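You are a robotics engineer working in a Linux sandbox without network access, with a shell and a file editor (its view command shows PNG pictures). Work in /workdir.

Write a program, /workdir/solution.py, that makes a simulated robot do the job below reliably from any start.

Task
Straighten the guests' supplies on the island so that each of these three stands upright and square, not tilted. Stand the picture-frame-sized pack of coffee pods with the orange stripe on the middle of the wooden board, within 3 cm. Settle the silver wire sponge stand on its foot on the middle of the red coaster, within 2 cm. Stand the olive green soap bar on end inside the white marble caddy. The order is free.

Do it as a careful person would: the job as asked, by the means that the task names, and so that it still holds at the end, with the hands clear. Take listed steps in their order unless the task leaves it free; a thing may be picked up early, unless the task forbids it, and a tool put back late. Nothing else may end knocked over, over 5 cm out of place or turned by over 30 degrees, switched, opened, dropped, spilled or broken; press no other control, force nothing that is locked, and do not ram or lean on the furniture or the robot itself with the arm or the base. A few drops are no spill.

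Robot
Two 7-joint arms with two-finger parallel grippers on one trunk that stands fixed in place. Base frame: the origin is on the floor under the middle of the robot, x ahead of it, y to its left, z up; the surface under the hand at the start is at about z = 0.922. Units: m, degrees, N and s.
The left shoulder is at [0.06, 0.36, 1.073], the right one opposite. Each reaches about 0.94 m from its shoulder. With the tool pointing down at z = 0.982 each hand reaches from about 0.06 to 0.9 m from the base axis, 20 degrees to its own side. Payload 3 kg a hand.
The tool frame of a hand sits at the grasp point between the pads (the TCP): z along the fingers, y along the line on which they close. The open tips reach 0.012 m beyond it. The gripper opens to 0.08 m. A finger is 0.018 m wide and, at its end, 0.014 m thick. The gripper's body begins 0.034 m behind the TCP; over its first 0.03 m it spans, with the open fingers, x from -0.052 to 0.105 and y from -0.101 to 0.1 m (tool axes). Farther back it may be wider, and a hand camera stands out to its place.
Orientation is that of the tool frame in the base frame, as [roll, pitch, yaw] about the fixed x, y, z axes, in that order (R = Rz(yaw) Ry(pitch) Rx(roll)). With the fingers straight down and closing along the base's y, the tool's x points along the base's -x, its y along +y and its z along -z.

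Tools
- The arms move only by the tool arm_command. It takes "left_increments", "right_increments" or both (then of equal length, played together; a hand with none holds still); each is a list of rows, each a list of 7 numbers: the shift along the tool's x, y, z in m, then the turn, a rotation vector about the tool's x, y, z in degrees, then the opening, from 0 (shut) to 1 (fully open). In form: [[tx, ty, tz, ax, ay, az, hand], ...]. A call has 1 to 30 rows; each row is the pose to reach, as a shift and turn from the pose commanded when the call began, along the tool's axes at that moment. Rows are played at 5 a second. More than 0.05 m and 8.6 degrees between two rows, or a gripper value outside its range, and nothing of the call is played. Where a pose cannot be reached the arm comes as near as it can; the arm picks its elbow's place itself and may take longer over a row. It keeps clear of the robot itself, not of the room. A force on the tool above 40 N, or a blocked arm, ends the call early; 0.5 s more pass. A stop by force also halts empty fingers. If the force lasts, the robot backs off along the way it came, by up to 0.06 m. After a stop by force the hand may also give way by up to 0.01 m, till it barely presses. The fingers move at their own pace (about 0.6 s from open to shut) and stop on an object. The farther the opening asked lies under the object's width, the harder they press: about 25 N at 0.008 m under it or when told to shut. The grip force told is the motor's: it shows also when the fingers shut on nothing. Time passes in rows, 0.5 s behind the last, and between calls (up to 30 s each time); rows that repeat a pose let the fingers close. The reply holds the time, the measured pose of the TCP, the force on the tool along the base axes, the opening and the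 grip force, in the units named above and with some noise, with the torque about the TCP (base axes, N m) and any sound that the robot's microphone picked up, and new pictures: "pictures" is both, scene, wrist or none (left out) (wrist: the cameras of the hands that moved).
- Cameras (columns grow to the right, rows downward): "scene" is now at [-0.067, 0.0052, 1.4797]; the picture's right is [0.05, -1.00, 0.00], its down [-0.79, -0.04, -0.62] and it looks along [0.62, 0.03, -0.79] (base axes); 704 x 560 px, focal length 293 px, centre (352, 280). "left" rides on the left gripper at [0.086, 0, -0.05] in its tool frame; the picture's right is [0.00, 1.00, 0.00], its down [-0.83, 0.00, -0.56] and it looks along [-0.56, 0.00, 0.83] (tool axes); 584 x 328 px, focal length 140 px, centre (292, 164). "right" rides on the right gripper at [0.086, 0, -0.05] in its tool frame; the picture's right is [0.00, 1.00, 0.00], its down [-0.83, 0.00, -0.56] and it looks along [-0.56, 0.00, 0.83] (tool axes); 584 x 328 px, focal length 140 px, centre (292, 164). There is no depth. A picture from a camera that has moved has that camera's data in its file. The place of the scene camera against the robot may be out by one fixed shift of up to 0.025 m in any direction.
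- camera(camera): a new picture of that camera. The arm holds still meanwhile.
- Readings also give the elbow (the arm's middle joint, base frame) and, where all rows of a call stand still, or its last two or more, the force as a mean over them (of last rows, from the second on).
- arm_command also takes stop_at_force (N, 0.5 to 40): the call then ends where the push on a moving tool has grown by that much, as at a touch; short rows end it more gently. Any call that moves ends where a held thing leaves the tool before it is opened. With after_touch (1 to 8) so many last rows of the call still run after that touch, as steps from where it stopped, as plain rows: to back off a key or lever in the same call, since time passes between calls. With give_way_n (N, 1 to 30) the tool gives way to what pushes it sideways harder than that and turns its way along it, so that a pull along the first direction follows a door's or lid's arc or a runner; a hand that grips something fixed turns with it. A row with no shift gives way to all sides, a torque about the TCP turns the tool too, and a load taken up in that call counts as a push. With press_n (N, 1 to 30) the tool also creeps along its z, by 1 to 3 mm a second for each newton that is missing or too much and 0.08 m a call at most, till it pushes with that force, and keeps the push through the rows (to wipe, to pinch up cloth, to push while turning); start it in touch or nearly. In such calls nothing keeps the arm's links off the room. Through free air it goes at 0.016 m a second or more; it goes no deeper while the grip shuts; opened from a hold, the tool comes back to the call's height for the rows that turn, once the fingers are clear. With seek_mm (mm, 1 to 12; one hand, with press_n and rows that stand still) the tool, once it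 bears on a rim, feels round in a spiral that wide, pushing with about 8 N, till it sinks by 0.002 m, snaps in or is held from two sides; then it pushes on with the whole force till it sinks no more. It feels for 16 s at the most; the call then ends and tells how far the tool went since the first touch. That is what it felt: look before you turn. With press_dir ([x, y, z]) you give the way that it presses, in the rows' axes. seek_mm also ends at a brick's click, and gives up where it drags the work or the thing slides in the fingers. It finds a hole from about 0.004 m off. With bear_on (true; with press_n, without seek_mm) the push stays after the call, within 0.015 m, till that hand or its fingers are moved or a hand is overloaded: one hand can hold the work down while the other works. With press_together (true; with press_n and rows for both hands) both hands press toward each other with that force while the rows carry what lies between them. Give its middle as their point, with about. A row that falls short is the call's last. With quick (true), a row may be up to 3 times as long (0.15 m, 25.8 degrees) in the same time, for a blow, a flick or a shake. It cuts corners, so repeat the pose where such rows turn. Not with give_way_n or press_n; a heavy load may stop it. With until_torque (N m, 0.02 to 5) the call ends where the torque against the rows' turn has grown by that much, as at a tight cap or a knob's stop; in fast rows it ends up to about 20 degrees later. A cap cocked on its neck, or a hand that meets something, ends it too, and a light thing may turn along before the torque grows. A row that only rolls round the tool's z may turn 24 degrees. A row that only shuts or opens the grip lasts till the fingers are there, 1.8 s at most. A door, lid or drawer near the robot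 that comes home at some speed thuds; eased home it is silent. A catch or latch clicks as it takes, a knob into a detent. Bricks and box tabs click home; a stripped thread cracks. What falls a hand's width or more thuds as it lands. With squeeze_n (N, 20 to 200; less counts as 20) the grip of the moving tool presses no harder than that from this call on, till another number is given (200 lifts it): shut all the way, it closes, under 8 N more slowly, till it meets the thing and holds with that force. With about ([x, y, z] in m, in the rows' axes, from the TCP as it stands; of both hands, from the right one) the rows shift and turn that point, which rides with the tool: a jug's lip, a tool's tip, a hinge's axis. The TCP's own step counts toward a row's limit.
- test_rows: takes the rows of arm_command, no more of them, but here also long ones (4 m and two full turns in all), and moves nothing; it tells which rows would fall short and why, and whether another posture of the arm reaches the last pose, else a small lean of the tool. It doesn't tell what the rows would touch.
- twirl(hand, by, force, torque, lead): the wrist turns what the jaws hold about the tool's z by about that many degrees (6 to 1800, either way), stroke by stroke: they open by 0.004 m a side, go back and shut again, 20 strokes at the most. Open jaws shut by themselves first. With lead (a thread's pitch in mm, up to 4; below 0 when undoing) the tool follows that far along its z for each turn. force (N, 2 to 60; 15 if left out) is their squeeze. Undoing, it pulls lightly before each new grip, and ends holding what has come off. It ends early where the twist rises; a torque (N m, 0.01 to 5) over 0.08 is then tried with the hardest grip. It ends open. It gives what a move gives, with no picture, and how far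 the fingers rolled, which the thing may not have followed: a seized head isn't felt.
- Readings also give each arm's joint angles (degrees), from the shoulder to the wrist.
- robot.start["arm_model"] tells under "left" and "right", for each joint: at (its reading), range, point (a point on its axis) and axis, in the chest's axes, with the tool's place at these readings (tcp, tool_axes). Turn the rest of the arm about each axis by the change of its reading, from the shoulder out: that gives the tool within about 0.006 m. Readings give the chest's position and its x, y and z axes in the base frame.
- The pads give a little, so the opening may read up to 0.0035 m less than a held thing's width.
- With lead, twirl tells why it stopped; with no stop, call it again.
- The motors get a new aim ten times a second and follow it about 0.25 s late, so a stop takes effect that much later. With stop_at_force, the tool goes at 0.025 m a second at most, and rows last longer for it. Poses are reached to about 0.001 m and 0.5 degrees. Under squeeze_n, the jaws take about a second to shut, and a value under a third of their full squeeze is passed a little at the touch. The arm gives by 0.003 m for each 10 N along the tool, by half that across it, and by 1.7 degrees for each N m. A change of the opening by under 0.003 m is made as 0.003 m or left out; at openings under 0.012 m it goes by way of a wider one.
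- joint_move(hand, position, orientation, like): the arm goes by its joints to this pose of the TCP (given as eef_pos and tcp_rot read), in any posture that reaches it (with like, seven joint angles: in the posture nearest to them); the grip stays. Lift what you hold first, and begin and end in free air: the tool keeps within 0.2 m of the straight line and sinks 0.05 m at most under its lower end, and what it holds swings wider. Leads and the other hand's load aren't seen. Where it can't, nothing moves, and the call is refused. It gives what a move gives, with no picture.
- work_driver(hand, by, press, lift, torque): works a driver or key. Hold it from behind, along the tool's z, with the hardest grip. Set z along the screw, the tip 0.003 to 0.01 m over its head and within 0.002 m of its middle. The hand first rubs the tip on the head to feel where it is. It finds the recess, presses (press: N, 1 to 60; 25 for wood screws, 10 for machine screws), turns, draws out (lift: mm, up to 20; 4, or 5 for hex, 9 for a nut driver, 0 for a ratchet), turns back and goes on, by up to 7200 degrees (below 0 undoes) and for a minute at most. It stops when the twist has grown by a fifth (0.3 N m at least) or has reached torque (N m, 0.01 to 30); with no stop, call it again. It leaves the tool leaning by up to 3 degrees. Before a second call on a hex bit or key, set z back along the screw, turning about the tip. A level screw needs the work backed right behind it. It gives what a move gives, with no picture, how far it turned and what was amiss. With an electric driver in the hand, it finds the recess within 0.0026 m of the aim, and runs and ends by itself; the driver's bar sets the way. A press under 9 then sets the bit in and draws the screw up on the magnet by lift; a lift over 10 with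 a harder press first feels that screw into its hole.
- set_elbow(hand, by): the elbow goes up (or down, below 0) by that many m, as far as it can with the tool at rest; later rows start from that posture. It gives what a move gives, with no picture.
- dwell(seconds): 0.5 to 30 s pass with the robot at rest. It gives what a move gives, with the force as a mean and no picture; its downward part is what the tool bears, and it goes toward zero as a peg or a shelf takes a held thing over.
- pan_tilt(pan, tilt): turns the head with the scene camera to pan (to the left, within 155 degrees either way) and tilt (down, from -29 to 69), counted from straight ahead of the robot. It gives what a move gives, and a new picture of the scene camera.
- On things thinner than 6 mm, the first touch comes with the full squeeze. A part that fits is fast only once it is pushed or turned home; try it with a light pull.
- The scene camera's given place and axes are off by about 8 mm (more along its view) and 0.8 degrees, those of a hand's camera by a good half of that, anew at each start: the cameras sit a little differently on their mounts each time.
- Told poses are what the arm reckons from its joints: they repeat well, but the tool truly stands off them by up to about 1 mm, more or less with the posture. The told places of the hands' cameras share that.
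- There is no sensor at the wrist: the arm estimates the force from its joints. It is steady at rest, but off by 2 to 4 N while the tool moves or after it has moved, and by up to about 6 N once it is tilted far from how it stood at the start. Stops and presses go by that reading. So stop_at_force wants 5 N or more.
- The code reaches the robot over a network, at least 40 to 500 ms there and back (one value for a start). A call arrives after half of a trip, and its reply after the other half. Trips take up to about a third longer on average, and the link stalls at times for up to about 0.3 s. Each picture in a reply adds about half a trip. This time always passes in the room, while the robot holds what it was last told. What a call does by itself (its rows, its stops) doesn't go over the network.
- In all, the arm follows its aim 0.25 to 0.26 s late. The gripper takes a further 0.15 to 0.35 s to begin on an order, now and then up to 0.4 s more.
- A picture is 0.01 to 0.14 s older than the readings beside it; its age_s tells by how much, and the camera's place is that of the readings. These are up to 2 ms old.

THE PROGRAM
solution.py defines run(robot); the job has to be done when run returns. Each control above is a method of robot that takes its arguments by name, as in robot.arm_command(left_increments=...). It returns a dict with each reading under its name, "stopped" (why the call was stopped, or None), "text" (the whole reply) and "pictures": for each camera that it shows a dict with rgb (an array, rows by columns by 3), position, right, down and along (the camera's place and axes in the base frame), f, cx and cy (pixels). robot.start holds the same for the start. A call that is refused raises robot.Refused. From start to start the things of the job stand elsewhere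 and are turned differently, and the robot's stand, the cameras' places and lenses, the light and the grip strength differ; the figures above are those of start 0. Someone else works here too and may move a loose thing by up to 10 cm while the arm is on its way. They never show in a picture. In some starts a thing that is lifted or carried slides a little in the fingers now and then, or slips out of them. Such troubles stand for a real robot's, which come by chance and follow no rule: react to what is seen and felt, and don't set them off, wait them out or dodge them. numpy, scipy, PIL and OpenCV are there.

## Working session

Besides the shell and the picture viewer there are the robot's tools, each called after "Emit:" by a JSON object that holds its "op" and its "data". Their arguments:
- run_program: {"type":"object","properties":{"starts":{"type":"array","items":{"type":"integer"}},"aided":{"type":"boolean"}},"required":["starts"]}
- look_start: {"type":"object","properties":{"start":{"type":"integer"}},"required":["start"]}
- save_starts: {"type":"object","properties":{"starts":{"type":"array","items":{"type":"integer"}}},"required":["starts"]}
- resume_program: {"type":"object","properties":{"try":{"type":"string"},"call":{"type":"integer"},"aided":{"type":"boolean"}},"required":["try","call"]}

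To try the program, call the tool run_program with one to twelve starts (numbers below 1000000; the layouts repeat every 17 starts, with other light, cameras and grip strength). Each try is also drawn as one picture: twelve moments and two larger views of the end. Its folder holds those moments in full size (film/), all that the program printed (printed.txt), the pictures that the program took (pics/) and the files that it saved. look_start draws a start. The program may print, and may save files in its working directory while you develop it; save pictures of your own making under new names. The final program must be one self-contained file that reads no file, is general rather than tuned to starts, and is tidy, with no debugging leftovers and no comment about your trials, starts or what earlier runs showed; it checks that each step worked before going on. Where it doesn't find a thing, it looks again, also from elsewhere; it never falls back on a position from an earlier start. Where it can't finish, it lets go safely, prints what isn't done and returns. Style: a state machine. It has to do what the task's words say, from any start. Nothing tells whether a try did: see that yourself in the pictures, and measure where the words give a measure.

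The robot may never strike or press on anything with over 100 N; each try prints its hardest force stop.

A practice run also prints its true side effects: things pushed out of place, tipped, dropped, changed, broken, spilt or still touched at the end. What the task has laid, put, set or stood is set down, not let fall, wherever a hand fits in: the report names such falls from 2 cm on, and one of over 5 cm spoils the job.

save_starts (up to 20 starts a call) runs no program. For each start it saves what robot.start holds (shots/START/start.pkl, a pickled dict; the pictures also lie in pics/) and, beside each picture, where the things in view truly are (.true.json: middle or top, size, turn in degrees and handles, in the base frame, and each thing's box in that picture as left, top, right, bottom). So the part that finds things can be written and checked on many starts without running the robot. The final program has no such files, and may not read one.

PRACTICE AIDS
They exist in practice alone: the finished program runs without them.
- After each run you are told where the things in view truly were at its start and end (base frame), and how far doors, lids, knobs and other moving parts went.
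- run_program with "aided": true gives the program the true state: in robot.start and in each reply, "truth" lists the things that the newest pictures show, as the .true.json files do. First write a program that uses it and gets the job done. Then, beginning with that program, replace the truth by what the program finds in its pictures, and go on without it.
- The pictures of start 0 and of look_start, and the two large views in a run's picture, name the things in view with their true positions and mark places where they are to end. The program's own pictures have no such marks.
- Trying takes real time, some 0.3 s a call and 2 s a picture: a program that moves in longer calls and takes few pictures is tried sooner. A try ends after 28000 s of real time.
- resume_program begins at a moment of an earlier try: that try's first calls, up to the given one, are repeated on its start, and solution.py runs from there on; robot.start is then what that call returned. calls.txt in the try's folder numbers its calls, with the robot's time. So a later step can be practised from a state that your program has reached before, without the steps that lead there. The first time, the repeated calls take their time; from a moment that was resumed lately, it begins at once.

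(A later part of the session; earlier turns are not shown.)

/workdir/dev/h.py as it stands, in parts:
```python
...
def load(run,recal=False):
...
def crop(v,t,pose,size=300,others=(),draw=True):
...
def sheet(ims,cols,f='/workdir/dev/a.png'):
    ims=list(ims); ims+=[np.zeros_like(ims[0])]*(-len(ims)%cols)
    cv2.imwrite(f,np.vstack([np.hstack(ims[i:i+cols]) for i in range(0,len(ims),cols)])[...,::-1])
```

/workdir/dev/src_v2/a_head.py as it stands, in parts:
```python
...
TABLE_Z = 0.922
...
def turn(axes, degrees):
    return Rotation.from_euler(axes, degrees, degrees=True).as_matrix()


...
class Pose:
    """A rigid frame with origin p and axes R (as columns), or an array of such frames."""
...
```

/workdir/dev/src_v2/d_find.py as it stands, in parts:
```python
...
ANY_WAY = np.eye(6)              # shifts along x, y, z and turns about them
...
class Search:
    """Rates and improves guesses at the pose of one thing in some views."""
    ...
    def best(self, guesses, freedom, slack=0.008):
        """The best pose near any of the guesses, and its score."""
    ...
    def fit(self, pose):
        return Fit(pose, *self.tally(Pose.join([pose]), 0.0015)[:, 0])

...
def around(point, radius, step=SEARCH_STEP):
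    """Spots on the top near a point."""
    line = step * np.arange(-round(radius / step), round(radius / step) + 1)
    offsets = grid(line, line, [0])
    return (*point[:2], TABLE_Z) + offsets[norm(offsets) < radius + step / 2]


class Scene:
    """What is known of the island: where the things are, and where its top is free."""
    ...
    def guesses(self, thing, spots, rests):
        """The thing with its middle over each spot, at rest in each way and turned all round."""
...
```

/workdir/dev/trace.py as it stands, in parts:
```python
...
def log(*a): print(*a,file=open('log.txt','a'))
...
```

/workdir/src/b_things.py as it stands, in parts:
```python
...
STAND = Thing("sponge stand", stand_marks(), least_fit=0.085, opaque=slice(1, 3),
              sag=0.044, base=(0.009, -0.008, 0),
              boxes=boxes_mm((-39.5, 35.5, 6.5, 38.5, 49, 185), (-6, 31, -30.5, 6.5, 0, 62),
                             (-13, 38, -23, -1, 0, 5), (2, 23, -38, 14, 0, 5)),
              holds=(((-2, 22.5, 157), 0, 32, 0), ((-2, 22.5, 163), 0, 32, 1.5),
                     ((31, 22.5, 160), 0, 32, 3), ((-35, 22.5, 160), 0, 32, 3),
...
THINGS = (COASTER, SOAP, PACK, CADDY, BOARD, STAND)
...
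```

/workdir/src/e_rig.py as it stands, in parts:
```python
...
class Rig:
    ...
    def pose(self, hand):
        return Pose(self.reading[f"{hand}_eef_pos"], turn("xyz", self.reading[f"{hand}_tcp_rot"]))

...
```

```bash
cd /workdir && cut -c1-230 runs/022_start96/log.txt | awk '$1>=280 || /play/' | head -150
```

```text
   play: stopped in row 9 (left hand): the held thing left the tool; the commanded pose is now the  []
DROP (0.3, 'x', -35)
   play: stopped in row 15 (right hand): the force on the tool changed by as much as was asked; the []
   play: stopped in row 6 (left hand): the held thing left the tool; the commanded pose is now the  []
  288 approach>GRASP v63 cpu3.2  
  303 grasp>CARRY v66 cpu3.9 soap(416 53 968 y145 t0) true[0.418, 0.053, 0.968] y-33.0 t0  gap28.0 d0
  308 carry>AIM v66 cpu0.0 soap(595 63 1056 y180 t0) true[0.418, 0.053, 0.968] y-33.0 t0  gap28.0 d0
  313 aim>SET_DOWN v69 cpu1.6 soap(595 63 1056 y180 t0) true[0.596, 0.063, 1.056] y0.0 t0 soap bar left w28 lean0 cost9.3 final1 soap(595 64 975 y180 t0) gap28.0 d0
   play: stopped in row 14 (left hand): the force on the tool changed by as much as was asked; the  []
  322 set_down>RELEASE v69 cpu0.0  gap28.0 d0
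  326 release>CHOOSE v72 cpu1.8 soap(606 66 975 y-179 t0) true[0.596, 0.065, 0.975] y0.0 t0  
  326 choose>APPROACH v72 cpu1.6 sponge stand left w32 lean0 cost4.2 final1 spon(297 302 1020 y-153 t0) 
  346 approach>GRASP v78 cpu2.8  
  358 grasp>CARRY v81 cpu1.9 spon(221 -114 1015 y70 t0) true[0.223, -0.114, 1.014] y70.0 t0  gap32.1 d0
   play: stopped in row 3 (left hand): the held thing left the tool; the commanded pose is now the  []
  367 carry>RECOVER v81 cpu0.0 spon(312 56 1058 y101 t0) true[0.223, -0.114, 1.014] y70.0 t0  gap0.0 d0
  374 recover>CHOOSE v81 cpu0.0 LOST sponge stand  
  374 choose>SEEK v81 cpu0.0 LOST sponge stand sponge stand left w32 lean0 cost4.2 final1 spon(297 302 1020 y-153 t0) 
  385 seek>CHOOSE v88 cpu12.0 soap(596 66 975 y177 t0) true[0.596, 0.065, 0.975] y0.0 t0 spon(335 -74 949 y17 t97) true[0.338, -0.075, 0.949] y17.0 t97  
  385 choose>APPROACH v88 cpu3.7 sponge stand right w38 lean125 cost51.7 final0 spon(385 26 949 y90 t97) 
  421 approach>GRASP v94 cpu4.3  
  435 grasp>CARRY v97 cpu2.7 spon(335 -74 949 y18 t97) true[0.338, -0.075, 0.949] y17.0 t97  gap39.6 d0
   play: stopped in row 8 (right hand): the held thing left the tool; the commanded pose is now the []
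  439 carry>RECOVER v97 cpu0.0 spon(342 -61 1006 y29 t100) true[0.338, -0.075, 0.949] y17.0 t97  gap0.0 d0
  446 recover>CHOOSE v97 cpu0.0 LOST sponge stand  
  446 choose>SEEK v97 cpu0.0 LOST sponge stand sponge stand right w38 lean125 cost51.7 final0 spon(385 26 949 y90 t97) 
  464 seek>CHOOSE v104 cpu13.5 spon(336 -81 949 y15 t97) true[0.339, -0.082, 0.949] y15.0 t97  
  464 choose>APPROACH v104 cpu4.6 sponge stand right w38 lean125 cost51.9 final0 spon(386 69 949 y90 t97) 
  502 approach>GRASP v110 cpu4.6  
  518 grasp>CARRY v113 cpu4.1 spon(336 -81 948 y14 t97) true[0.339, -0.082, 0.949] y15.0 t97  gap39.6 d0
  524 carry>AIM v113 cpu0.0 spon(386 70 992 y90 t98) true[0.339, -0.082, 0.949] y15.0 t97  gap39.6 d0
  530 aim>SET_DOWN v116 cpu3.3 spon(386 70 992 y90 t98) true[0.386, 0.071, 0.993] y90.0 t97 sponge stand right w38 lean125 cost44.6 final0 spon(386 70 949 y90 t97) gap39.6 d0
   play: stopped in row 13 (right hand): the force on the tool changed by as much as was asked; the []
  537 set_down>RELEASE v116 cpu0.0  gap39.6 d0
  543 release>RECOVER v119 cpu2.6 LOST sponge stand  
  554 recover>CHOOSE v119 cpu0.0 LOST sponge stand  
  554 choose>SEEK v119 cpu0.0 LOST sponge stand sponge stand right w38 lean125 cost44.6 final0 spon(386 70 949 y90 t97) 
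  568 seek>CHOOSE v126 cpu12.2 spon(380 65 937 y132 t97) true[0.385, 0.058, 0.943] y81.0 t97  
  568 choose>APPROACH v126 cpu1.4 sponge stand left w32 lean90 cost48.1 final0 spon(330 65 947 y120 t90) 
  594 approach>CHOOSE v132 cpu4.3 spon(382 55 937 y127 t97) true[0.385, 0.058, 0.943] y81.0 t97  
  594 choose>APPROACH v132 cpu2.7 sponge stand left w32 lean90 cost48.1 final0 spon(332 55 947 y120 t90) 
  607 approach>CHOOSE v135 cpu1.9 spon(385 63 937 y132 t97) true[0.385, 0.058, 0.943] y81.0 t97  
  607 choose>APPROACH v135 cpu1.7 sponge stand left w32 lean90 cost48.1 final0 spon(335 63 947 y120 t90) 
  616 approach>CHOOSE v138 cpu1.8 LOST sponge stand  
  616 choose>SEEK v138 cpu0.0 LOST sponge stand sponge stand left w32 lean90 cost48.1 final0 spon(335 63 947 y120 t90) 
  632 seek>CHOOSE v145 cpu13.5 spon(376 65 938 y133 t99) true[0.385, 0.058, 0.943] y81.0 t97  
  632 choose>APPROACH v145 cpu2.0 sponge stand left w32 lean90 cost48.2 final0 spon(326 65 947 y120 t90) 
  659 approach>CHOOSE v151 cpu3.8 spon(380 55 938 y129 t99) true[0.385, 0.058, 0.943] y81.0 t97  
  659 choose>APPROACH v151 cpu1.7 sponge stand left w32 lean90 cost48.2 final0 spon(330 55 947 y120 t90) 
  681 approach>GRASP v157 cpu4.0  
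  689 grasp>RECOVER v160 cpu1.3 spon(387 60 938 y132 t99) true[0.385, 0.058, 0.943] y81.0 t97  
  699 recover>CHOOSE v160 cpu0.0 LOST sponge stand  
  699 choose>SEEK v160 cpu0.0 LOST sponge stand sponge stand left w32 lean90 cost48.2 final0 spon(330 55 947 y120 t90) 
  713 seek>CHOOSE v167 cpu17.1 spon(380 57 944 y112 t96) true[0.385, 0.058, 0.943] y81.0 t97  
  713 choose>APPROACH v167 cpu1.7 sponge stand left w75 lean60 cost39.8 final1 spon(288 318 1020 y-63 t0) 
  744 approach>CHOOSE v173 cpu3.3 pack(478 -193 1026 y-82 t0) true[0.479, -0.191, 1.026] y-81.0 t0 spon(383 58 944 y112 t96) true[0.385, 0.058, 0.943] y81.0 t97  
  744 choose>APPROACH v173 cpu1.8 sponge stand left w75 lean60 cost21.3 final1 spon(288 318 1020 y-63 t0) 
   play:  ['left hand out of reach, approached as far as the arm can: row 8 (row 8: the arm is stretched; short by 0.011 m and 0.0 degrees)']
  767 approach>GRASP v179 cpu4.0  
  781 grasp>CARRY v182 cpu3.0 spon(384 58 944 y112 t96) true[0.385, 0.058, 0.943] y81.0 t97  gap75.0 d0
  785 carry>AIM v182 cpu0.0 spon(356 113 998 y37 t100) true[0.385, 0.058, 0.943] y81.0 t97  gap75.0 d0
  791 aim>CARRY v185 cpu2.6 spon(362 103 979 y41 t81) true[0.362, 0.1, 0.98] y54.0 t81 sponge stand left w75 lean41 cost4.8 final1 spon(288 318 1020 y-63 t0) gap75.0 d0
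   play: stopped in row 7 (left hand): the held thing left the tool; the commanded pose is now the  []
  795 carry>RECOVER v185 cpu0.0 spon(356 120 1031 y26 t76) true[0.362, 0.1, 0.98] y54.0 t81  gap0.0 d0
  802 recover>CHOOSE v185 cpu0.0 LOST sponge stand  
  802 choose>SEEK v185 cpu0.0 LOST sponge stand sponge stand left w75 lean41 cost4.8 final1 spon(288 318 1020 y-63 t0) 
  815 seek>CHOOSE v192 cpu11.2 spon(381 59 940 y96 t96) true[0.382, 0.057, 0.943] y57.0 t97  
  815 choose>APPROACH v192 cpu2.2 sponge stand right w32 lean125 cost52.3 final0 spon(381 109 947 y150 t90) 
  847 approach>GRASP v198 cpu5.2  
  862 grasp>CARRY v201 cpu2.3 spon(381 62 949 y122 t104) true[0.382, 0.056, 0.943] y57.0 t97  gap34.7 d0
   play: stopped in row 8 (right hand): the held thing left the tool; the commanded pose is now the []
  865 carry>AIM v201 cpu0.0 spon(379 69 1014 y131 t104) true[0.382, 0.056, 0.943] y57.0 t97  gap4.8 d0
  865 aim>ABANDON v204 cpu3.4 spon(403 56 1037 y72 t136) true[0.395, 0.008, 0.977] y106.0 t78 sponge stand right w32 lean169 cost52.3 final0 spon(381 109 947 y150 t90) gap4.8 d0
   play: stopped in row 17 (right hand): the force on the tool changed by as much as was asked; the []
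  880 abandon>RECOVER v204 cpu0.0 spon(404 58 978 y70 t136) true[0.395, 0.008, 0.977] y106.0 t78  gap5.6 d0
  888 recover>CHOOSE v204 cpu0.1 LOST sponge stand  
  888 choose>SEEK v204 cpu0.0 LOST sponge stand sponge stand right w32 lean169 cost52.3 final0 spon(381 109 947 y150 t90) 
  903 seek>CHOOSE v211 cpu21.6 spon(372 -5 946 y131 t95) true[0.377, -0.004, 0.943] y97.0 t97  
  903 choose>APPROACH v211 cpu2.3 sponge stand left w32 lean60 cost13.6 final1 spon(272 308 1020 y27 t0) 
  942 approach>GRASP v217 cpu5.4 spon(377 -1 946 y132 t95) true[0.377, -0.004, 0.943] y97.0 t97  
  957 grasp>CARRY v220 cpu3.2 spon(378 17 935 y142 t88) true[0.377, -0.004, 0.943] y97.0 t97  gap35.4 d0
   play: stopped in row 8 (left hand): the held thing left the tool; the commanded pose is now the  []
  961 carry>RECOVER v220 cpu0.0 spon(370 40 1004 y129 t81) true[0.377, -0.004, 0.943] y97.0 t97  gap0.0 d0
  968 recover>CHOOSE v220 cpu0.0 LOST sponge stand  
  968 choose>SEEK v220 cpu0.0 LOST sponge stand sponge stand left w32 lean60 cost13.6 final1 spon(272 308 1020 y27 t0) 
  982 seek>CHOOSE v227 cpu16.9 spon(380 69 961 y1 t90) true[0.382, 0.068, 0.96] y-174.0 t91  
  982 choose>APPROACH v227 cpu1.7 sponge stand left w32 lean50 cost8.9 final1 spon(297 302 1020 y-153 t0) 
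 1014 approach>CHOOSE v233 cpu4.7 LOST sponge stand  
 1014 choose>SEEK v233 cpu0.0 LOST sponge stand sponge stand left w32 lean50 cost8.9 final1 spon(297 302 1020 y-153 t0) 
 1034 seek>CHOOSE v240 cpu16.2 spon(326 133 947 y146 t90) true[0.329, 0.118, 0.943] y89.0 t97  
 1034 choose>APPROACH v240 cpu1.7 sponge stand left w32 lean40 cost9.4 final1 spon(272 308 1020 y27 t0) 
 1062 approach>CHOOSE v243 cpu2.8 LOST sponge stand  
 1062 choose>SEEK v243 cpu0.0 LOST sponge stand sponge stand left w32 lean40 cost9.4 final1 spon(272 308 1020 y27 t0) 
 1079 seek>CHOOSE v250 cpu18.8 spon(326 119 945 y124 t96) true[0.329, 0.118, 0.943] y89.0 t97  
 1079 choose>REVIEW v250 cpu0.0  
 1114 review>CHOOSE v257 cpu19.2 coas(285 305 924 y27 t0) true[0.286, 0.304, 0.924] y117.0 t0 soap(595 66 975 y-179 t0) true[0.596, 0.065, 0.975] y0.0 t0 pack(478 -191 1026 y-81 t0) true[0.479, -0.191, 1.026] y-81.0 t0 cadd(596 92
 1114 choose>FINISH v257 cpu0.0  
 1114 finish>DONE v257 cpu0.0  
```

View /workdir/runs/022_start96/film.png

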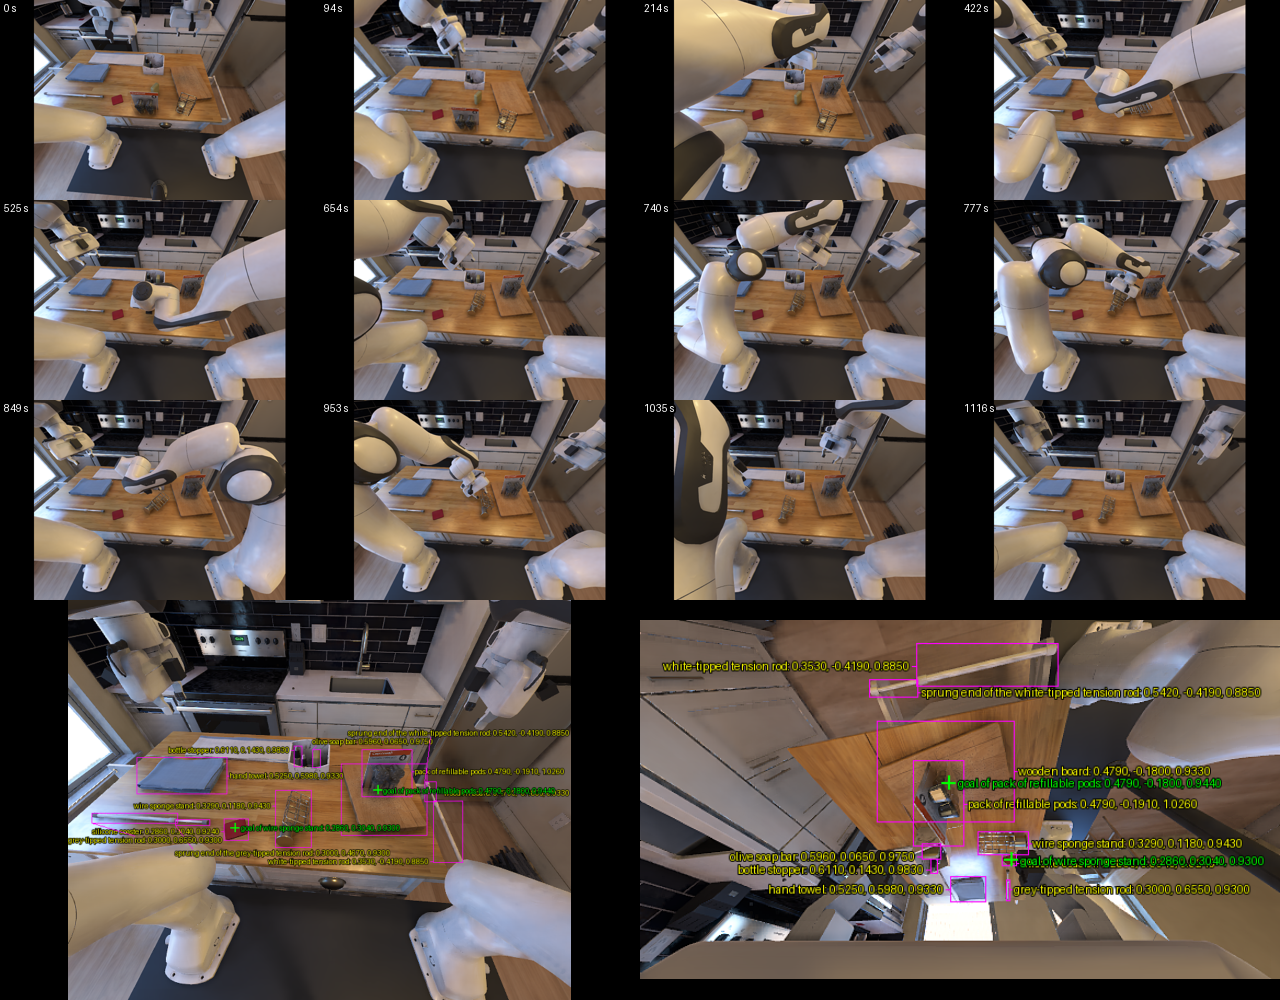

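```bash
cd /workdir && cat src/d_find.py
```

```text
# ------------------------------------------------------------------------------ finding things

ANY_WAY = np.eye(6)              # shifts along x, y, z and turns about them
ON_THE_LEVEL = ANY_WAY[[0, 1, 5]]
SLIDES = np.array([0.008, 0.003, 0.008, 0.12, 0.25, 0.06])      # how far a held thing may go in each way
SEARCH_STEP = 0.016
WHOLE_TOP = grid(np.arange(0.12, 0.88, SEARCH_STEP), np.arange(-0.45, 0.6, SEARCH_STEP), [TABLE_Z])


def bulk_of(places):
    return [(*point, 0.008) for thing, place in places.items() for point in place(thing.bulk)]


@dataclass
class Fit:
    pose: Pose
    score: float
    sight: float                 # how many views' worth of marks were in sight


class Search:
    """Rates and improves guesses at the pose of one thing in some views."""

    def __init__(self, thing, views, places):
        self.thing, self.views = thing, views
        self.others = {other: place for other, place in places.items() if other is not thing}
        self.covers = [view.cover(bulk_of(self.others)) for view in views]
        self.random = np.random.default_rng(0)

    def rate_in(self, view, cover, poses, parents, slack, marks):
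        """For each pose: the evidence on the marks in sight, and their weight."""
        points, directions = marks[:, :3], marks[:, 3:6]
        seen = view.pose.inverse() @ poses
        projection = np.float32(view.lens @ np.dstack([seen.R, seen.p]))
        u, v, depth = (projection[:, k, :3] @ points.T + projection[:, k, 3:] for k in range(3))
        depth = np.maximum(depth, 1e-4)
        u, v = u / depth, v / depth
        eyes = parents.inverse()(view.pose.p)
        weight = mark_weights(marks, eyes)
        weight *= (cv2.remap(cover, u, v, cv2.INTER_NEAREST) > depth) & (depth > 0.02)

        lines = np.float32(np.dstack([seen.R, np.cross(seen.p[..., None], seen.R, axis=1)]))
        moments = np.hstack([np.cross(points, directions), directions]).T
        angle = cv2.phase(lines[:, 0] @ moments, lines[:, 1] @ moments)
        direction = (angle * (DIRECTIONS / np.pi) + 0.5).astype(np.uint8) % DIRECTIONS
        channel = np.where(marks[:, 14] < 0, direction, marks[:, 14] + DIRECTIONS)
        pixels = slack * view.lens[0, 0] / np.maximum(seen(self.thing.middle)[:, 2:], 0.05)
        scale = np.float32(0.5 ** np.clip(np.rint(np.log2(pixels)), 0, LEVELS - 1))
        evidence = cv2.remap(view.evidence, u * scale + np.floor(2 * view.width * (1 - scale)),
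                             v * scale + channel * view.height, cv2.INTER_LINEAR)
        gain, weight = ((evidence - np.float32(80)) * weight).sum(1) / 100, weight.clip(0)
        sharpness = ramp(view.lens[0, 0] * MM / norm(eyes - self.thing.middle), 0.15, 0.38)
        return sharpness * [gain - weight @ marks[:, 17], weight.sum(1)]

    def tally(self, poses, slack, count=None, parents=None):
        marks, parents = self.thing.marks[:count], parents or poses
        return np.hstack([sum(self.rate_in(view, cover, poses[k:k + 2000], parents[k:k + 2000], slack, marks)
                              for view, cover in zip(self.views, self.covers))
                          for k in range(0, len(poses), 2000)]) / len(marks)

    def rate(self, poses, slack, **options):
        return self.tally(poses, slack, **options)[0]

    def distinct(self, poses, slack, count):
        """The best poses, leaving out each that is much like a better one."""
        overlap = ramp(clearance(poses(self.thing.corners), 0, self.others), -slack - 0.002, -slack - 0.006)
        poses, chosen = poses[np.argsort(overlap - self.rate(poses, slack))], []
        while len(poses) and len(chosen) < count:
            chosen.append(poses[0])
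            poses = poses[(norm(poses(self.thing.middle) - poses[0](self.thing.middle)) > 0.015)
                          | (poses.angle_to(poses[0]) > 18)]
        return Pose.join(chosen)

    def improve(self, poses, freedom, slack, rounds=3, tries=40):
        """Climb from each pose, by shifts and turns in the span of the rows of freedom."""
        middle, size = self.thing.middle, norm(self.thing.marks[:, :3].std(0))
        for shrink in 0.7 ** np.arange(rounds):
            steps = self.random.normal(0, slack * shrink, (tries // 2, len(freedom))) @ freedom
            steps = np.r_[steps, -steps]

            def stepped(starts, by):
                R = from_rotvec(by[:, 3:] / size) @ starts.R
                return Pose(starts(middle) + by[:, :3] - R @ middle, R)

            parents = poses[np.repeat(np.arange(len(poses)), tries)]
            scores = self.rate(stepped(parents, np.tile(steps, (len(poses), 1))), slack, parents=parents)
            scores = scores.reshape(len(poses), tries)
            poses = stepped(poses, steps[np.argsort(-scores)[:, :tries // 8]].mean(1))
        return poses

    def best(self, guesses, freedom, slack=0.008):
        """The best pose near any of the guesses, and its score."""
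        guesses = guesses[np.argsort(-self.rate(guesses, slack, count=70))[:600 + len(guesses) // 30]]
        poses = self.distinct(guesses, slack, 16)
        for finer, count in ((0.006, 5), (0.003, 2), (0.0015, 1)):
            poses = self.improve(poses, freedom, finer)
            poses = self.distinct(poses, finer / 2, count)
        return self.fit(poses[0])

    def leaning(self, pose, count=8000):
        """The best fit in any attitude at about the place of a pose."""
        middle = self.thing.middle
        for swing, shift in ((2.0, 0.012), (0.3, 0.006), (0.12, 0.003)):
            axes = from_rotvec(self.random.normal(0, swing, (count, 3))) @ pose.R
            guesses = Pose(pose(middle) + self.random.normal(0, shift, (count, 3)) - axes @ middle, axes)
            guesses = guesses.raised(np.maximum(TABLE_Z - guesses(self.thing.corners)[..., 2].min(1), 0))
            fits = self.best(guesses, ANY_WAY, slack=0.003 + shift / 3), self.fit(pose)
            pose = max(fits, key=lambda fit: fit.score).pose
        return self.fit(pose)

    def fit(self, pose):
        return Fit(pose, *self.tally(Pose.join([pose]), 0.0015)[:, 0])

    def convincing(self, fit, doubt=1.0):
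        return fit.score > doubt * self.thing.least_fit * max(fit.sight, len(self.views) / 2 - 0.75)


def around(point, radius, step=SEARCH_STEP):
    """Spots on the top near a point."""
    line = step * np.arange(-round(radius / step), round(radius / step) + 1)
    offsets = grid(line, line, [0])
    return (*point[:2], TABLE_Z) + offsets[norm(offsets) < radius + step / 2]


class Scene:
    """What is known of the island: where the things are, and where its top is free."""

    def __init__(self):
        self.places = {}
        self.lost = dict.fromkeys(THINGS)           # with the pose in which each was last known
        self.steady = set()                         # things that were lost to sight but had not moved
        self.room_map = None

    def middle(self, thing):
        return self.places[thing](thing.middle)

    def lose(self, thing):
        self.lost[thing] = self.places.pop(thing)

    def has_left(self, thing, place):
        return thing in self.lost or norm(self.places[thing](thing.corners) - place(thing.corners)).max() > 0.012

    def chart(self, views):
        """Note how far each spot of the top is from its edge and from the clutter on it."""
        shows, wood = np.sum([view.from_above(bulk_of(self.places))[1:] for view in views], 0)
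        bare = wood > 0.3 * shows
        for thing, place in self.places.items():
            outline = [(thing.corners.min(0) - UP, thing.corners.max(0))]
            bare |= box_distance(place.inverse()(TOP), outline) < 0.025
        self.room_map = CELL * ndimage.distance_transform_edt(ndimage.binary_closing(bare, iterations=3))

    def room(self, points):
        cells = (points - TOP[0, 0])[..., :2] / CELL
        return ndimage.map_coordinates(self.room_map, np.moveaxis(cells, -1, 0), order=0)

    def island(self):
        """Spots all over the charted top."""
        inland = WHOLE_TOP[self.room(WHOLE_TOP) > self.room_map.max() / 2]
        return WHOLE_TOP[norm(WHOLE_TOP[:, None] - inland).min(1) < self.room_map.max() / 2 + 0.03]

    def ground(self, thing, points):
        """The height of what the thing would stand on at the points."""
        heights = np.zeros(np.shape(points)[:-1])
        for support, _ in TASKS.values():
            if thing in TASKS and support in self.places:
                size = support.boxes[0, 1]
                inside = (abs(self.places[support].inverse()(points)) < size)[..., :2].all(-1)
                heights = np.maximum(heights, inside * size[2])
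        return TABLE_Z + heights

    def guesses(self, thing, spots, rests):
        """The thing with its middle over each spot, at rest in each way and turned all round."""
        poses = []
        for rest in rests:
            axes = turn("z", np.arange(0, thing.period, 15)[:, None]) @ rest
            sheet = Pose.join([Pose(spots[:, None] - axes @ thing.middle, axes)])
            low = sheet.p[:, 2] + (thing.corners @ rest[2]).min()
            poses.append(sheet.raised(self.ground(thing, sheet(thing.middle)) - low))
        return Pose.join(poses)

    def find(self, thing, views, spots, fallen, doubt=1.0):
        """Search the spots for a lost thing; if it may have fallen, also as it would lie or lean."""
        search = Search(thing, views, self.places)
        guesses = self.guesses(thing, spots, thing.rests() if fallen else [np.eye(3)])
        fit = search.best(guesses, ON_THE_LEVEL)
        if fallen:
            free = search.leaning(search.best(guesses, ANY_WAY).pose)
            slight = abs(free.pose.R[2]) @ abs(fit.pose.R[2]) > 0.99
            fit = free if free.score > (1.3 if slight else 1.08) * fit.score + 0.01 * fit.sight else fit
        if search.convincing(fit, doubt):
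            self.places[thing] = self.same_way_up(thing, fit.pose, self.lost.pop(thing))

    @staticmethod
    def same_way_up(thing, pose, before):
        """The soap's ends look alike: its foot is the lower one, or the one that it has toppled from."""
        if thing is not SOAP:
            return pose
        both = Pose.join([pose, pose @ SOAP_TURNED_OVER])
        return both[np.argmin(both.tilt if before is None or both.tilt.min() < 50 else norm(both.p - before.p))]

    def follow(self, views, things, focus=None):
        """Check that the things are where they were, and follow or lose those that are not."""
        for thing in [thing for thing in things if thing in self.places]:
            search, place = Search(thing, views, self.places), self.places[thing]
            old = search.fit(place)
            if old.sight < 0.7 and thing is not focus:
                continue
            near = search.best(Pose.join([place]), ON_THE_LEVEL)
            far = search.best(self.guesses(thing, around(self.middle(thing), 0.12), [place.R]), ON_THE_LEVEL)
            if far.score > 1.2 * near.score + 0.03 and far.score * max(near.sight, 0.7) > near.score * far.sight:
                new, seen = far, search.convincing(far) and (far.sight > 1.3 or thing is focus)
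            else:
                new, seen = near, search.convincing(near, doubt=0.5)
            if not seen and thing not in self.steady:
                self.lose(thing)
            elif seen and old.score + 0.05 < (0.95 if thing is focus else 0.75) * new.score:
                self.places[thing] = new.pose

    def follow_in_hand(self, views, thing, tool, askew):
        """Correct the place of a held thing if it has slid or swung; False if it is not seen there."""
        search, place = Search(thing, views, self.places), self.places[thing]
        free = range(6) if askew else [0, 2, 4]
        freedom = np.kron(np.eye(2), tool.R.T)[free]
        slides = search.random.normal(0, SLIDES[free], (6000, len(free))) @ freedom
        swung = Pose(tool.p + slides[:, :3], from_rotvec(slides[:, 3:])) @ Pose(place.p - tool.p, place.R)
        old = search.fit(place)
        new = search.best(swung.raised(search.random.uniform(-0.03, 0, len(swung))), freedom, slack=0.004)
        if search.convincing(new) and new.score > 1.15 * old.score + 0.01 * old.sight:
            self.places[thing] = new.pose
        return search.convincing(new) or search.convincing(old, doubt=0.5)
```

```bash
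cd /workdir && cat src/c_view.py | sed -n 1,135p; cat dev/calls.py; python - <<'E'
import pickle
d=pickle.load(open('/workdir/runs/022_start96/log.pkl','rb'))
print(d['log'][125]['truth']['sponge stand'])
E
```

```text
# ------------------------------------------------------------------------------ pictures

DIRECTIONS = 8                   # of edges, told apart in a picture
LEVELS = 5                       # of ever coarser copies of its evidence
WOOD_TONES = (4.9, 0.46, 0.125)
CELL = 0.002
TOP = np.stack(np.meshgrid(np.arange(0.1, 0.95, CELL), np.arange(-0.5, 0.7, CELL), TABLE_Z,
                           indexing="ij"), -1)[:, :, 0]


def blur(image, sigma):
    return cv2.GaussianBlur(image, (0, 0), sigma)


def sharpened(rgb):
    """The picture about as crisp as a good camera gives it."""
    image = rgb.astype(np.float32)
    light = np.log(image[:round(0.8 * len(image))].mean(-1) + 6)
    fine, coarse = (np.percentile(np.hypot(*np.gradient(blur(light, sigma))), 99.5) for sigma in (0.5, 2))
    amount = 1.5 * float(ramp(fine / (coarse + 1e-9), 2.8, 1.9))
    return blur(image + amount * (image - blur(image, 1.3)), 0.7).clip(0)


class View:
    """One picture with the pose of its camera and of the robot."""

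    def __init__(self, camera, picture, rig):
        self.camera, self.mounts, self.body = camera, rig.mounts, rig.body(camera)
        self.rgb = np.ascontiguousarray(picture["rgb"])
        self.height, self.width = self.rgb.shape[:2]
        self.lens = np.array([[picture["f"], 0, picture["cx"] - 0.5],
                              [0, picture["f"], picture["cy"] - 0.5], [0, 0, 1]])
        axes = np.column_stack([picture["right"], picture["down"], picture["along"]])
        self.told = Pose(picture["position"], Rotation.from_matrix(axes).as_matrix())

    @property
    def pose(self):
        return self.told @ self.mounts[self.camera]

    def project(self, points):
        """Pixels and depths of points."""
        seen = self.pose.inverse()(points) @ self.lens.T
        return (seen[..., :2] / np.maximum(seen[..., 2:], MM)).astype(np.float32), seen[..., 2]

    def rays(self, pixels):
        return np.column_stack([pixels, np.ones(len(pixels))]) @ (self.pose.R @ np.linalg.inv(self.lens)).T

    def on_wood(self, pixels):
        """Where the rays through the pixels meet the island's top, and where the level of the board's."""
        eye, rays = self.pose.p, self.rays(pixels)
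        return eye + np.multiply.outer(TABLE_Z - eye[2] + BOARD.boxes[0, :, 2], rays / rays[:, 2:])

    @cached_property
    def robot_cover(self):
        """How deep the camera sees at each pixel before it meets the robot."""
        rows, columns = np.arange(1, self.height, 3), np.arange(1, self.width, 3)
        rays = np.float32(unit(self.rays(grid(rows, columns)[:, ::-1])))
        depths, forward = np.full(len(rays), 9, np.float32), rays @ self.pose.R[:, 2]
        for way, radius in zip(np.float32(self.body[:, :3] - self.pose.p), self.body[:, 3]):
            hit = rays @ way > np.sqrt(max(way @ way - radius ** 2, 0))
            depths[hit] = np.minimum(depths[hit], forward[hit] * norm(way) + 0.005)
        depths = cv2.resize(depths.reshape(len(rows), -1), (self.width, self.height),
                            interpolation=cv2.INTER_NEAREST)
        if self.camera in HANDS:
            depths[round(0.86 * self.height):] = 0          # the gripper's own body
        return depths

    def cover(self, balls):
        """How deep the camera sees at each pixel, past the robot and some small balls."""
        depths, balls = np.full_like(self.robot_cover, 9), np.reshape(balls, (-1, 4))
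        pixels, depth = self.project(balls[:, :3])
        stretch = np.sqrt(norm(balls[:, :3] - self.told.p) / abs(depth))
        for k in np.argsort(-depth):
            if depth[k] > 1.2 * balls[k, 3]:
                radius = round(self.lens[0, 0] * balls[k, 3] * stretch[k] / depth[k])
                cv2.circle(depths, np.rint(pixels[k]).astype(int).tolist(), radius, depth[k] + 0.005, -1)
        return np.minimum(depths, self.robot_cover)

    def shows(self, points, balls=()):
        """Pixels of a sheet of points, and which of them the robot and the balls leave in sight."""
        pixels, depth = self.project(points)
        return pixels, (depth > 0) & (cv2.remap(self.cover(balls), pixels, None, cv2.INTER_NEAREST) > depth)

    @cached_property
    def tones(self):
        """Lightness, warmth and redness against the wooden top; warm or cold light leaves redness alone."""
        red, green, blue = cv2.split(np.log(sharpened(self.rgb) + 6))
        tones = np.dstack([(red + green) / 2, green - blue, red - green - 0.4 * (green - blue)])
        pixels, shows = self.shows(TOP[::8, ::8])
        samples = cv2.remap(tones, pixels, None, cv2.INTER_NEAREST)[shows]
        samples = samples[(abs(samples - WOOD_TONES) < (0.8, 0.2, 0.12)).all(1)]
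        return cv2.split(tones - np.median([*samples, *[WOOD_TONES] * 9], 0).astype(np.float32))

    def colours(self):
        """How well each pixel fits each of the COLOURS, from 0 to 1."""
        light, warmth, redness = self.tones
        plain, dull = ramp(abs(redness), 0.2, 0.1), ramp(abs(light + 0.3), 0.75, 0.55)
        return {"grey": plain * ramp(warmth, -0.15, -0.3) * ramp(light, -0.9, -0.6),
                "dark": ramp(light, -0.35, -0.6) * ramp(redness, 0.2, 0.1),
                "red": ramp(redness, 0.4, 0.8),
                "orange": ramp(redness, 0.1, 0.25) * ramp(redness, 0.9, 0.7),
                "olive": dull * ramp(redness, -0.09, -0.17) * ramp(warmth, -0.6, -0.45),
                "wood": plain * ramp(warmth, -0.3, -0.15) * ramp(light, -0.7, -0.4),
                "wiry": ramp(blur(abs(light - cv2.medianBlur(light, 5)), 1.2), 0.02, 0.07)}

    def edges(self):
        """How clearly an edge passes each pixel in each of the DIRECTIONS, from 0 to 1."""
        image = np.dstack(self.tones) * np.float32([1, 0.8, 2])
        dx, dy = (cv2.Scharr(image, -1, *order, scale=1 / 32) for order in ((1, 0), (0, 1)))
        a, b = blur((dx * dx - dy * dy).sum(-1), 0.8), blur((2 * dx * dy).sum(-1), 0.8)
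        energy = np.hypot(a, b) + 1e-9
        slope = np.sqrt(energy)
        strength = 1.5 * slope / (slope + 0.012 + 1.5 * blur(slope, 4))
        return [np.minimum(strength, 1) * np.maximum((a * np.cos(angle) + b * np.sin(angle)) / energy, 0) ** 3
                for angle in np.linspace(0, 2 * np.pi, DIRECTIONS, endpoint=False, dtype=np.float32)]

    @cached_property
    def evidence(self):
        """All edge and colour maps one under another, with their coarser levels side by side."""
        edges, colours = np.dstack(self.edges()), np.dstack([*map(self.colours().get, COLOURS)])
        sheet = np.zeros((DIRECTIONS + len(COLOURS), self.height, 2 * self.width), np.uint8)
        for level in range(LEVELS):
            clutter = blur(edges.mean(-1), 2)[..., None]
            maps = np.dstack([1.6 * (blur(edges, 0.6) - clutter), colours]).transpose(2, 0, 1)
            left = int(2 * self.width * (1 - 0.5 ** level))
            sheet[:, :maps.shape[1], left:left + maps.shape[2]] = np.clip(100 * maps + 80, 0, 255)
            edges, colours = cv2.dilate(edges, None)[::2, ::2], blur(colours, 0.8)[::2, ::2]
        return np.vstack(sheet)

    def from_above(self, balls=()):
        """The grain of the island's top as seen from straight above, where it shows, and where it is wood."""
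        pixels, shows = self.shows(TOP, balls)
        light = cv2.remap(self.tones[0], pixels, None, cv2.INTER_CUBIC)
import glob,cv2,numpy as np,sys
d='runs/'+sys.argv[1]
s=''.join(l.split()[3][0] for l in open(d+'/calls.txt'))
pics=[p for p in sorted(glob.glob(d+'/pics/*.png')) if '/000_' not in p]; at=dict(zip([i+1 for i,c in enumerate(s) if c in 'pc'],pics))
cam,lo,hi=sys.argv[2],int(sys.argv[3]),int(sys.argv[4]); ims=[]
for k,p in at.items():
    if lo<=k<=hi and cam in p:
        im=cv2.imread(p); im=im[100:400,100:550].copy() if cam=='scene' else im[:300,92:492].copy(); cv2.putText(im,f'call {k}',(3,14),0,.5,(0,255,255),1); ims.append(im)
ims+=[0*ims[0]]*(-len(ims)%4)
cv2.imwrite('dev/a.png',np.vstack([np.hstack(ims[i:i+4]) for i in range(0,len(ims),4)]))
{'name': 'wire sponge stand', 'centre': [0.385, 0.058, 0.943], 'size': [0.079, 0.077, 0.185], 'yaw': 81.0, 'tilt': 97, 'foot_top_z': [0.88, 1.005]}
```

```bash
cd /workdir && cat dev/h.py | head -60; cat dev/show.py | head -40; cat dev/pinch.py | head -30; sed -n 135,200p src/c_view.py
```

```text
import pickle,glob,os,sys,time
for f in sorted(glob.glob('/workdir/src/[a-f]_*.py')): exec(compile(open(f).read(),f,'exec'))
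np.set_printoptions(suppress=True,linewidth=200)
class FakeRobot: pass
def tpose(t): return Pose([*t['centre'][:2],t['foot_top_z'][0]],turn('z',t['yaw']))
def load(run,recal=False):
    D=pickle.load(open(f'/workdir/runs/{run}/log.pkl','rb')); r=FakeRobot(); r.start=D['start']; rig=Rig(r); V=[]
    for l in D['log']:
        rig.reading=l['reading']; v=View(l['camera'],l['pic'],rig); v.tag=l['tag']; v.group=l['group']; v.reading=l['reading']
        v.raw={t:l['truth'][t.name] for t in THINGS if t.name in l.get('truth',{})}
        v.truth={t:tpose(x) for t,x in v.raw.items() if x['tilt']<3}; V.append(v)
    f=f'/workdir/runs/{run}/mounts.pkl'
    if 'mounts' in D and not recal: rig.mounts.update({k:Pose(*m) for k,m in D['mounts'].items()})
    elif os.path.exists(f) and not recal: rig.mounts.update({k:Pose(*m) for k,m in pickle.load(open(f,'rb')).items()})
    else:
        t=time.time(); calibrate([v for v in V if v.tag=='survey'],rig.mounts); pickle.dump({k:(m.p,m.R) for k,m in rig.mounts.items()},open(f,'wb'))
        print(run,round(time.time()-t,1),[np.r_[m.p*1e3,Rotation.from_matrix(m.R).as_rotvec(degrees=True)].round(1).tolist() for m in rig.mounts.values()])
    return V,rig
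RUNS=sorted(os.path.basename(d) for d in glob.glob('/workdir/runs/005_*'))
def visible(t,pose,v):
    e=np.r_[pose.inverse()(v.pose.p),1]; m=t.marks; a,b=m[:,6:10]@e>0,m[:,10:14]@e>0
    return np.where(a&b,m[:,16],np.where(a^b,m[:,15],0))
def crop(v,t,pose,size=300,others=(),draw=True):
    w=visible(t,pose,v); m=t.marks[(w!=0)&(t.marks[:,14]<0)]
    px,d=v.project(pose(t.corners)); lo,hi=px.min(0),px.max(0); c=(lo+hi)/2; s=size/min(max((hi-lo).max()*1.25,30),400)
    A=np.array([[s,0,size/2-s*c[0]],[0,s,size/2-s*c[1]]],float); im=cv2.warpAffine(v.rgb,A,(size,size),flags=cv2.INTER_CUBIC)
    for P,col in [(pose,(0,255,0)),*[(o,(255,0,255)) for o in others]][:9*draw]:
        m=t.marks[(visible(t,P,v)!=0)&(t.marks[:,14]<0)]
        a=v.project(P(m[:,:3]-.002*m[:,3:6]))[0]*s+A[:,2]; b=v.project(P(m[:,:3]+.002*m[:,3:6]))[0]*s+A[:,2]
        for p,q in zip(a,b):
            if abs(np.r_[p,q]).max()<3000: cv2.line(im,tuple(np.rint(p).astype(int).tolist()),tuple(np.rint(q).astype(int).tolist()),col,1)
    return im
def sheet(ims,cols,f='/workdir/dev/a.png'):
    ims=list(ims); ims+=[np.zeros_like(ims[0])]*(-len(ims)%cols)
    cv2.imwrite(f,np.vstack([np.hstack(ims[i:i+cols]) for i in range(0,len(ims),cols)])[...,::-1])
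import sys,pickle,numpy as np,cv2
run=sys.argv[1]; idx=[int(i) for i in sys.argv[2].split(',')] if len(sys.argv)>2 else None
L=pickle.load(open(f'runs/{run}/log.pkl','rb'))['log']
if idx is None:
    print([(i,l['camera'][0],l['tag']) for i,l in enumerate(L)]); sys.exit()
sc=float(sys.argv[3]) if len(sys.argv)>3 else 1; cols=int(sys.argv[4]) if len(sys.argv)>4 else 3
ims=[]
for i in idx:
    im=np.ascontiguousarray(L[i]['pic']['rgb']); im=cv2.resize(im,None,fx=sc,fy=sc,interpolation=cv2.INTER_CUBIC)
    cv2.putText(im,f"{i} {L[i]['camera']} {L[i]['tag']}",(3,14),0,.5,(255,255,0),1); ims.append(im)
rows=[ims[i:i+cols] for i in range(0,len(ims),cols)]
W=max(sum(i.shape[1] for i in r) for r in rows); H=sum(max(i.shape[0] for i in r) for r in rows)
M=np.zeros((H,W,3),np.uint8); y=0
for r in rows:
    x=0
    for i in r: M[y:y+i.shape[0],x:x+i.shape[1]]=i; x+=i.shape[1]
    y+=max(i.shape[0] for i in r)
cv2.imwrite('dev/a.png',M[...,::-1])

import os
START=int((os.getcwd()+' start0').split('start')[1].split()[0])
PINCH=[[(16,8.5,186),(16,36.5,186),(-20,36.5,187),(-2,36.5,184),(-20,8.5,188)][START%5]]
for t in (PACK,SOAP): PRIORITY[t]=-99
_due=Job.is_due
Job.is_due=lambda self,t: t is STAND and _due(self,t)
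_carry=Job.carry
def carry(self):
    plan,rig=self.plan,self.rig
    if PINCH and plan.thing is STAND:
        T=plan.start@Pose(np.array(PINCH.pop())*MM,plan.grasp.R); h=plan.hand; old=rig.pose(h)
        rig.set_gap(h,.045); rig.move(h,old.backed(.06)); rig.set_gap(h,.014); rig.move(h,T.backed(.03),T,step=.006); rig.set_gap(h,0)
        rig.move(h,T.raised(.015),step=.005); TRAIL.append('!PINCH')
        R=self.route[1:max(3,round((.5,.9)[START%2]*len(self.route)))]
        rig.play({h:Pose.join([rig.pose(h),R])},step=.014,degrees=5)
        return State.AIM if self.holds() else State.RECOVER
    return _carry(self)
Job.carry=carry
Job.finish=lambda self: State.DONE
        light = cv2.remap(self.tones[0], pixels, None, cv2.INTER_CUBIC)
        wood = cv2.remap(self.colours()["wood"], pixels, None, cv2.INTER_LINEAR) > 0.3
        return blur(light, 1.0) - blur(light, 4), shows, shows & wood


def match_grain(first, second, shared, reach, half=14):
    """Patches of one top view found again in another: both places, and the weight of each direction."""
    shared = ndimage.minimum_filter(shared, 2 * half + 7)
    span, found = half + reach, []
    for row, column in grid(*[np.arange(span, size - span, half + 4) for size in shared.shape]):
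        if not shared[row, column]:
            continue
        fit = cv2.matchTemplate(second[row - span:row + span + 1, column - span:column + span + 1],
                                first[row - half:row + half + 1, column - half:column + half + 1],
                                cv2.TM_CCOEFF_NORMED)
        i, j = np.unravel_index(fit.argmax(), fit.shape)
        if fit[i, j] < 0.6 or not (0 < i < 2 * reach and 0 < j < 2 * reach):
            continue
        peak = fit[i - 1:i + 2, j - 1:j + 2].astype(float)
        slope = np.array([peak[2, 1] - peak[0, 1], peak[1, 2] - peak[1, 0]]) / 2
        mixed = (peak[0, 2] + peak[2, 0] - peak[0, 0] - peak[2, 2]) / 4
        sharpness = np.array([[-np.diff(peak[:, 1], 2)[0], mixed], [mixed, -np.diff(peak[1], 2)[0]]])
        if np.linalg.eigvalsh(sharpness)[0] > 1e-3:
            shift = np.clip(np.linalg.solve(sharpness, slope), -1, 1) + (i - reach, j - reach)
            found.append((TOP[row, column], TOP[row, column] + (*shift * CELL, 0),
                          np.linalg.cholesky(sharpness / (1.05 - fit[i, j])).T))
    return [np.array(part) for part in zip(*found)]


def matches(views, reach):
    """Pairs of views, with the pixels of the same bits of grain in each and the weights of those."""
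    tops = [(view, *view.from_above()) for view in views]
    for (a, grain_a, _, wood_a), (b, grain_b, _, wood_b) in itertools.combinations(tops, 2):
        if norm(a.told.p - b.told.p) > 0.02:
            if found := match_grain(grain_a, grain_b, wood_a & wood_b, reach):
                yield a, b, a.project(found[0])[0], b.project(found[1])[0], found[2]


def rough_shift(pairs):
    """The shift of the scene camera, in its own axes, that the most matches ask for."""
    shifts = np.vstack([0 * X] + [(b.on_wood(in_b) - a.on_wood(in_a))[0] @ a.told.R
                                  for a, b, in_a, in_b, _ in pairs if a.camera == "scene"])
    return shifts[(norm(shifts[:, None] - shifts) < 0.008).sum(1).argmax()]


def calibrate(views, mounts):
    """Correct the cameras' mounts so that all views agree on the grain of the top."""
    leeway = np.repeat([(0.004, 0.008), (0.004, 0.008), (0.015, 0.014)], 3)

    def misfits(errors, pairs):
        for camera, error in zip(CAMERAS, errors.reshape(-1, 6)):
            mounts[camera] = Pose(error[:3], from_rotvec(error[3:]))
        parts = [0.5 * errors / leeway]
        for a, b, in_a, in_b, weights in pairs:
            low, high = np.einsum("nij,knj->kni", weights, (a.on_wood(in_a) - b.on_wood(in_b))[..., :2] / CELL)
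            parts.append(np.where((norm(low) < norm(high))[:, None], low, high).ravel())
        return np.concatenate(parts)

    errors = np.zeros_like(leeway)
    for reach in (36, 10, 4):
        pairs = list(matches(views, reach))
        if not errors.any():
            errors[12:15] = rough_shift(pairs)
        errors = optimize.least_squares(misfits, errors, args=(pairs,), loss="cauchy", f_scale=0.5,
                                        x_scale=leeway, ftol=1e-4).x
        misfits(errors, [])
```

```bash
cd /workdir && cat > dev/t35.py <<'E'
exec(open('/workdir/dev/h.py').read())
V,rig=load('022_start96')
D=pickle.load(open('/workdir/runs/022_start96/log.pkl','rb'))['log']
ims=[]
for hi in (88,126,145,167,192,211,227,240):
    vs=V[hi-7:hi]; tr=D[hi-1]['truth']['sponge stand']
    places={t:Pose(*D[hi]['places'][t.name]) for t in THINGS if t.name in D[hi]['places']}
    est=places[STAND]; S=Search(STAND,vs,places)
    # rolled guesses
    G=[]
    rests=[turn('x',97)@turn('z',a) for a in range(-90,91,10)]
    sc=Scene(); sc.places=places
    g=sc.guesses(STAND,around(np.array(tr['centre']),0.03,0.008),rests)
    f=S.best(g,ANY_WAY)
    roll=lambda P: np.degrees(np.arctan2(P.R[2,0],P.R[2,1]))
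    ax=lambda P: np.degrees(np.arctan2(P.R[1,2],P.R[0,2]))
    xy=lambda P: np.degrees(np.arctan2(P.R[1,0],P.R[0,0]))
    e=S.fit(est)
    print(hi,tr['centre'],tr['yaw'],tr['tilt'],tr['foot_top_z'])
    for x in (e,f): print('   ',(x.pose(STAND.middle)*1e3).round(),'roll %.0f axis %.0f xyaw %.0f tilt %.0f score %.2f sight %.1f low %.0f'%(roll(x.pose),ax(x.pose),xy(x.pose),x.pose.tilt,x.score,x.sight,1e3*(x.pose(STAND.corners)[:,2].min()-TABLE_Z)))
    if hi in (126,192): ims+=[crop(v,STAND,f.pose,300,draw=d) for d in (0,1) for v in vs[:4]]
sheet(ims,4)
print([ (np.round(r[2],2)) for r in STAND.rests()])
E
python dev/t35.py
```

```text
88 [0.338, -0.075, 0.949] 17.0 97 [0.899, 1.0]
    [335. -74. 949.] roll 0 axis -73 xyaw 17 tilt 97 score 0.87 sight 5.6 low 0
    [335. -74. 950.] roll 1 axis -72 xyaw 17 tilt 98 score 0.89 sight 5.6 low 2
126 [0.385, 0.058, 0.943] 81.0 97 [0.88, 1.005]
    [380.  65. 937.] roll 44 axis -1 xyaw 82 tilt 97 score 0.58 sight 5.4 low -18
    [379.  55. 945.] roll 22 axis -6 xyaw 81 tilt 97 score 0.54 sight 5.5 low -4
145 [0.385, 0.058, 0.943] 81.0 97 [0.88, 1.005]
    [376.  65. 938.] roll 45 axis -2 xyaw 79 tilt 99 score 0.53 sight 5.3 low -22
    [379.  58. 946.] roll 30 axis -4 xyaw 82 tilt 96 score 0.53 sight 5.5 low -2
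167 [0.385, 0.058, 0.943] 81.0 97 [0.88, 1.005]
    [380.  57. 944.] roll 27 axis -5 xyaw 82 tilt 96 score 0.55 sight 5.4 low -4
    [381.  57. 944.] roll 26 axis -6 xyaw 81 tilt 96 score 0.54 sight 5.4 low -5
192 [0.382, 0.057, 0.943] 57.0 97 [0.88, 1.006]
    [381.  59. 940.] roll 35 axis -29 xyaw 57 tilt 96 score 0.86 sight 5.7 low -9
    [381.  59. 942.] roll 32 axis -29 xyaw 57 tilt 96 score 0.86 sight 5.7 low -6
211 [0.377, -0.004, 0.943] 97.0 97 [0.88, 1.006]
    [372.  -5. 946.] roll 30 axis 11 xyaw 98 tilt 95 score 0.75 sight 5.5 low -3
    [373.  -5. 946.] roll 32 axis 12 xyaw 99 tilt 94 score 0.75 sight 5.5 low -3
227 [0.382, 0.068, 0.96] -174.0 91 [0.919, 1.001]
    [380.  69. 961.] roll -94 axis 5 xyaw -85 tilt 90 score 0.62 sight 5.8 low 0
    [378.  68. 962.] roll -88 axis 6 xyaw 137 tilt 92 score 0.73 sight 5.8 low 1
240 [0.329, 0.118, 0.943] 89.0 97 [0.88, 1.006]
    [326. 133. 947.] roll 48 axis 9 xyaw 99 tilt 90 score 0.47 sight 5.5 low 0
    [327. 119. 945.] roll 32 axis 3 xyaw 90 tilt 95 score 0.51 sight 5.5 low -3
[array([1., 0., 0.]), array([0.88, 0.  , 0.48]), array([ 0.74,  0.67, -0.  ]), array([ 0.74,  0.67, -0.  ]), array([ 0.  ,  0.99, -0.13]), array([ 0.  ,  0.96, -0.29]), array([0., 0., 1.]), array([-0.,  0., -1.]), array([-0.  , -0.89,  0.45]), array([-0., -1.,  0.]), array([-0.94,  0.34, -0.07]), array([-1.  , -0.06,  0.  ]), array([-1.  ,  0.  , -0.01])]
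```

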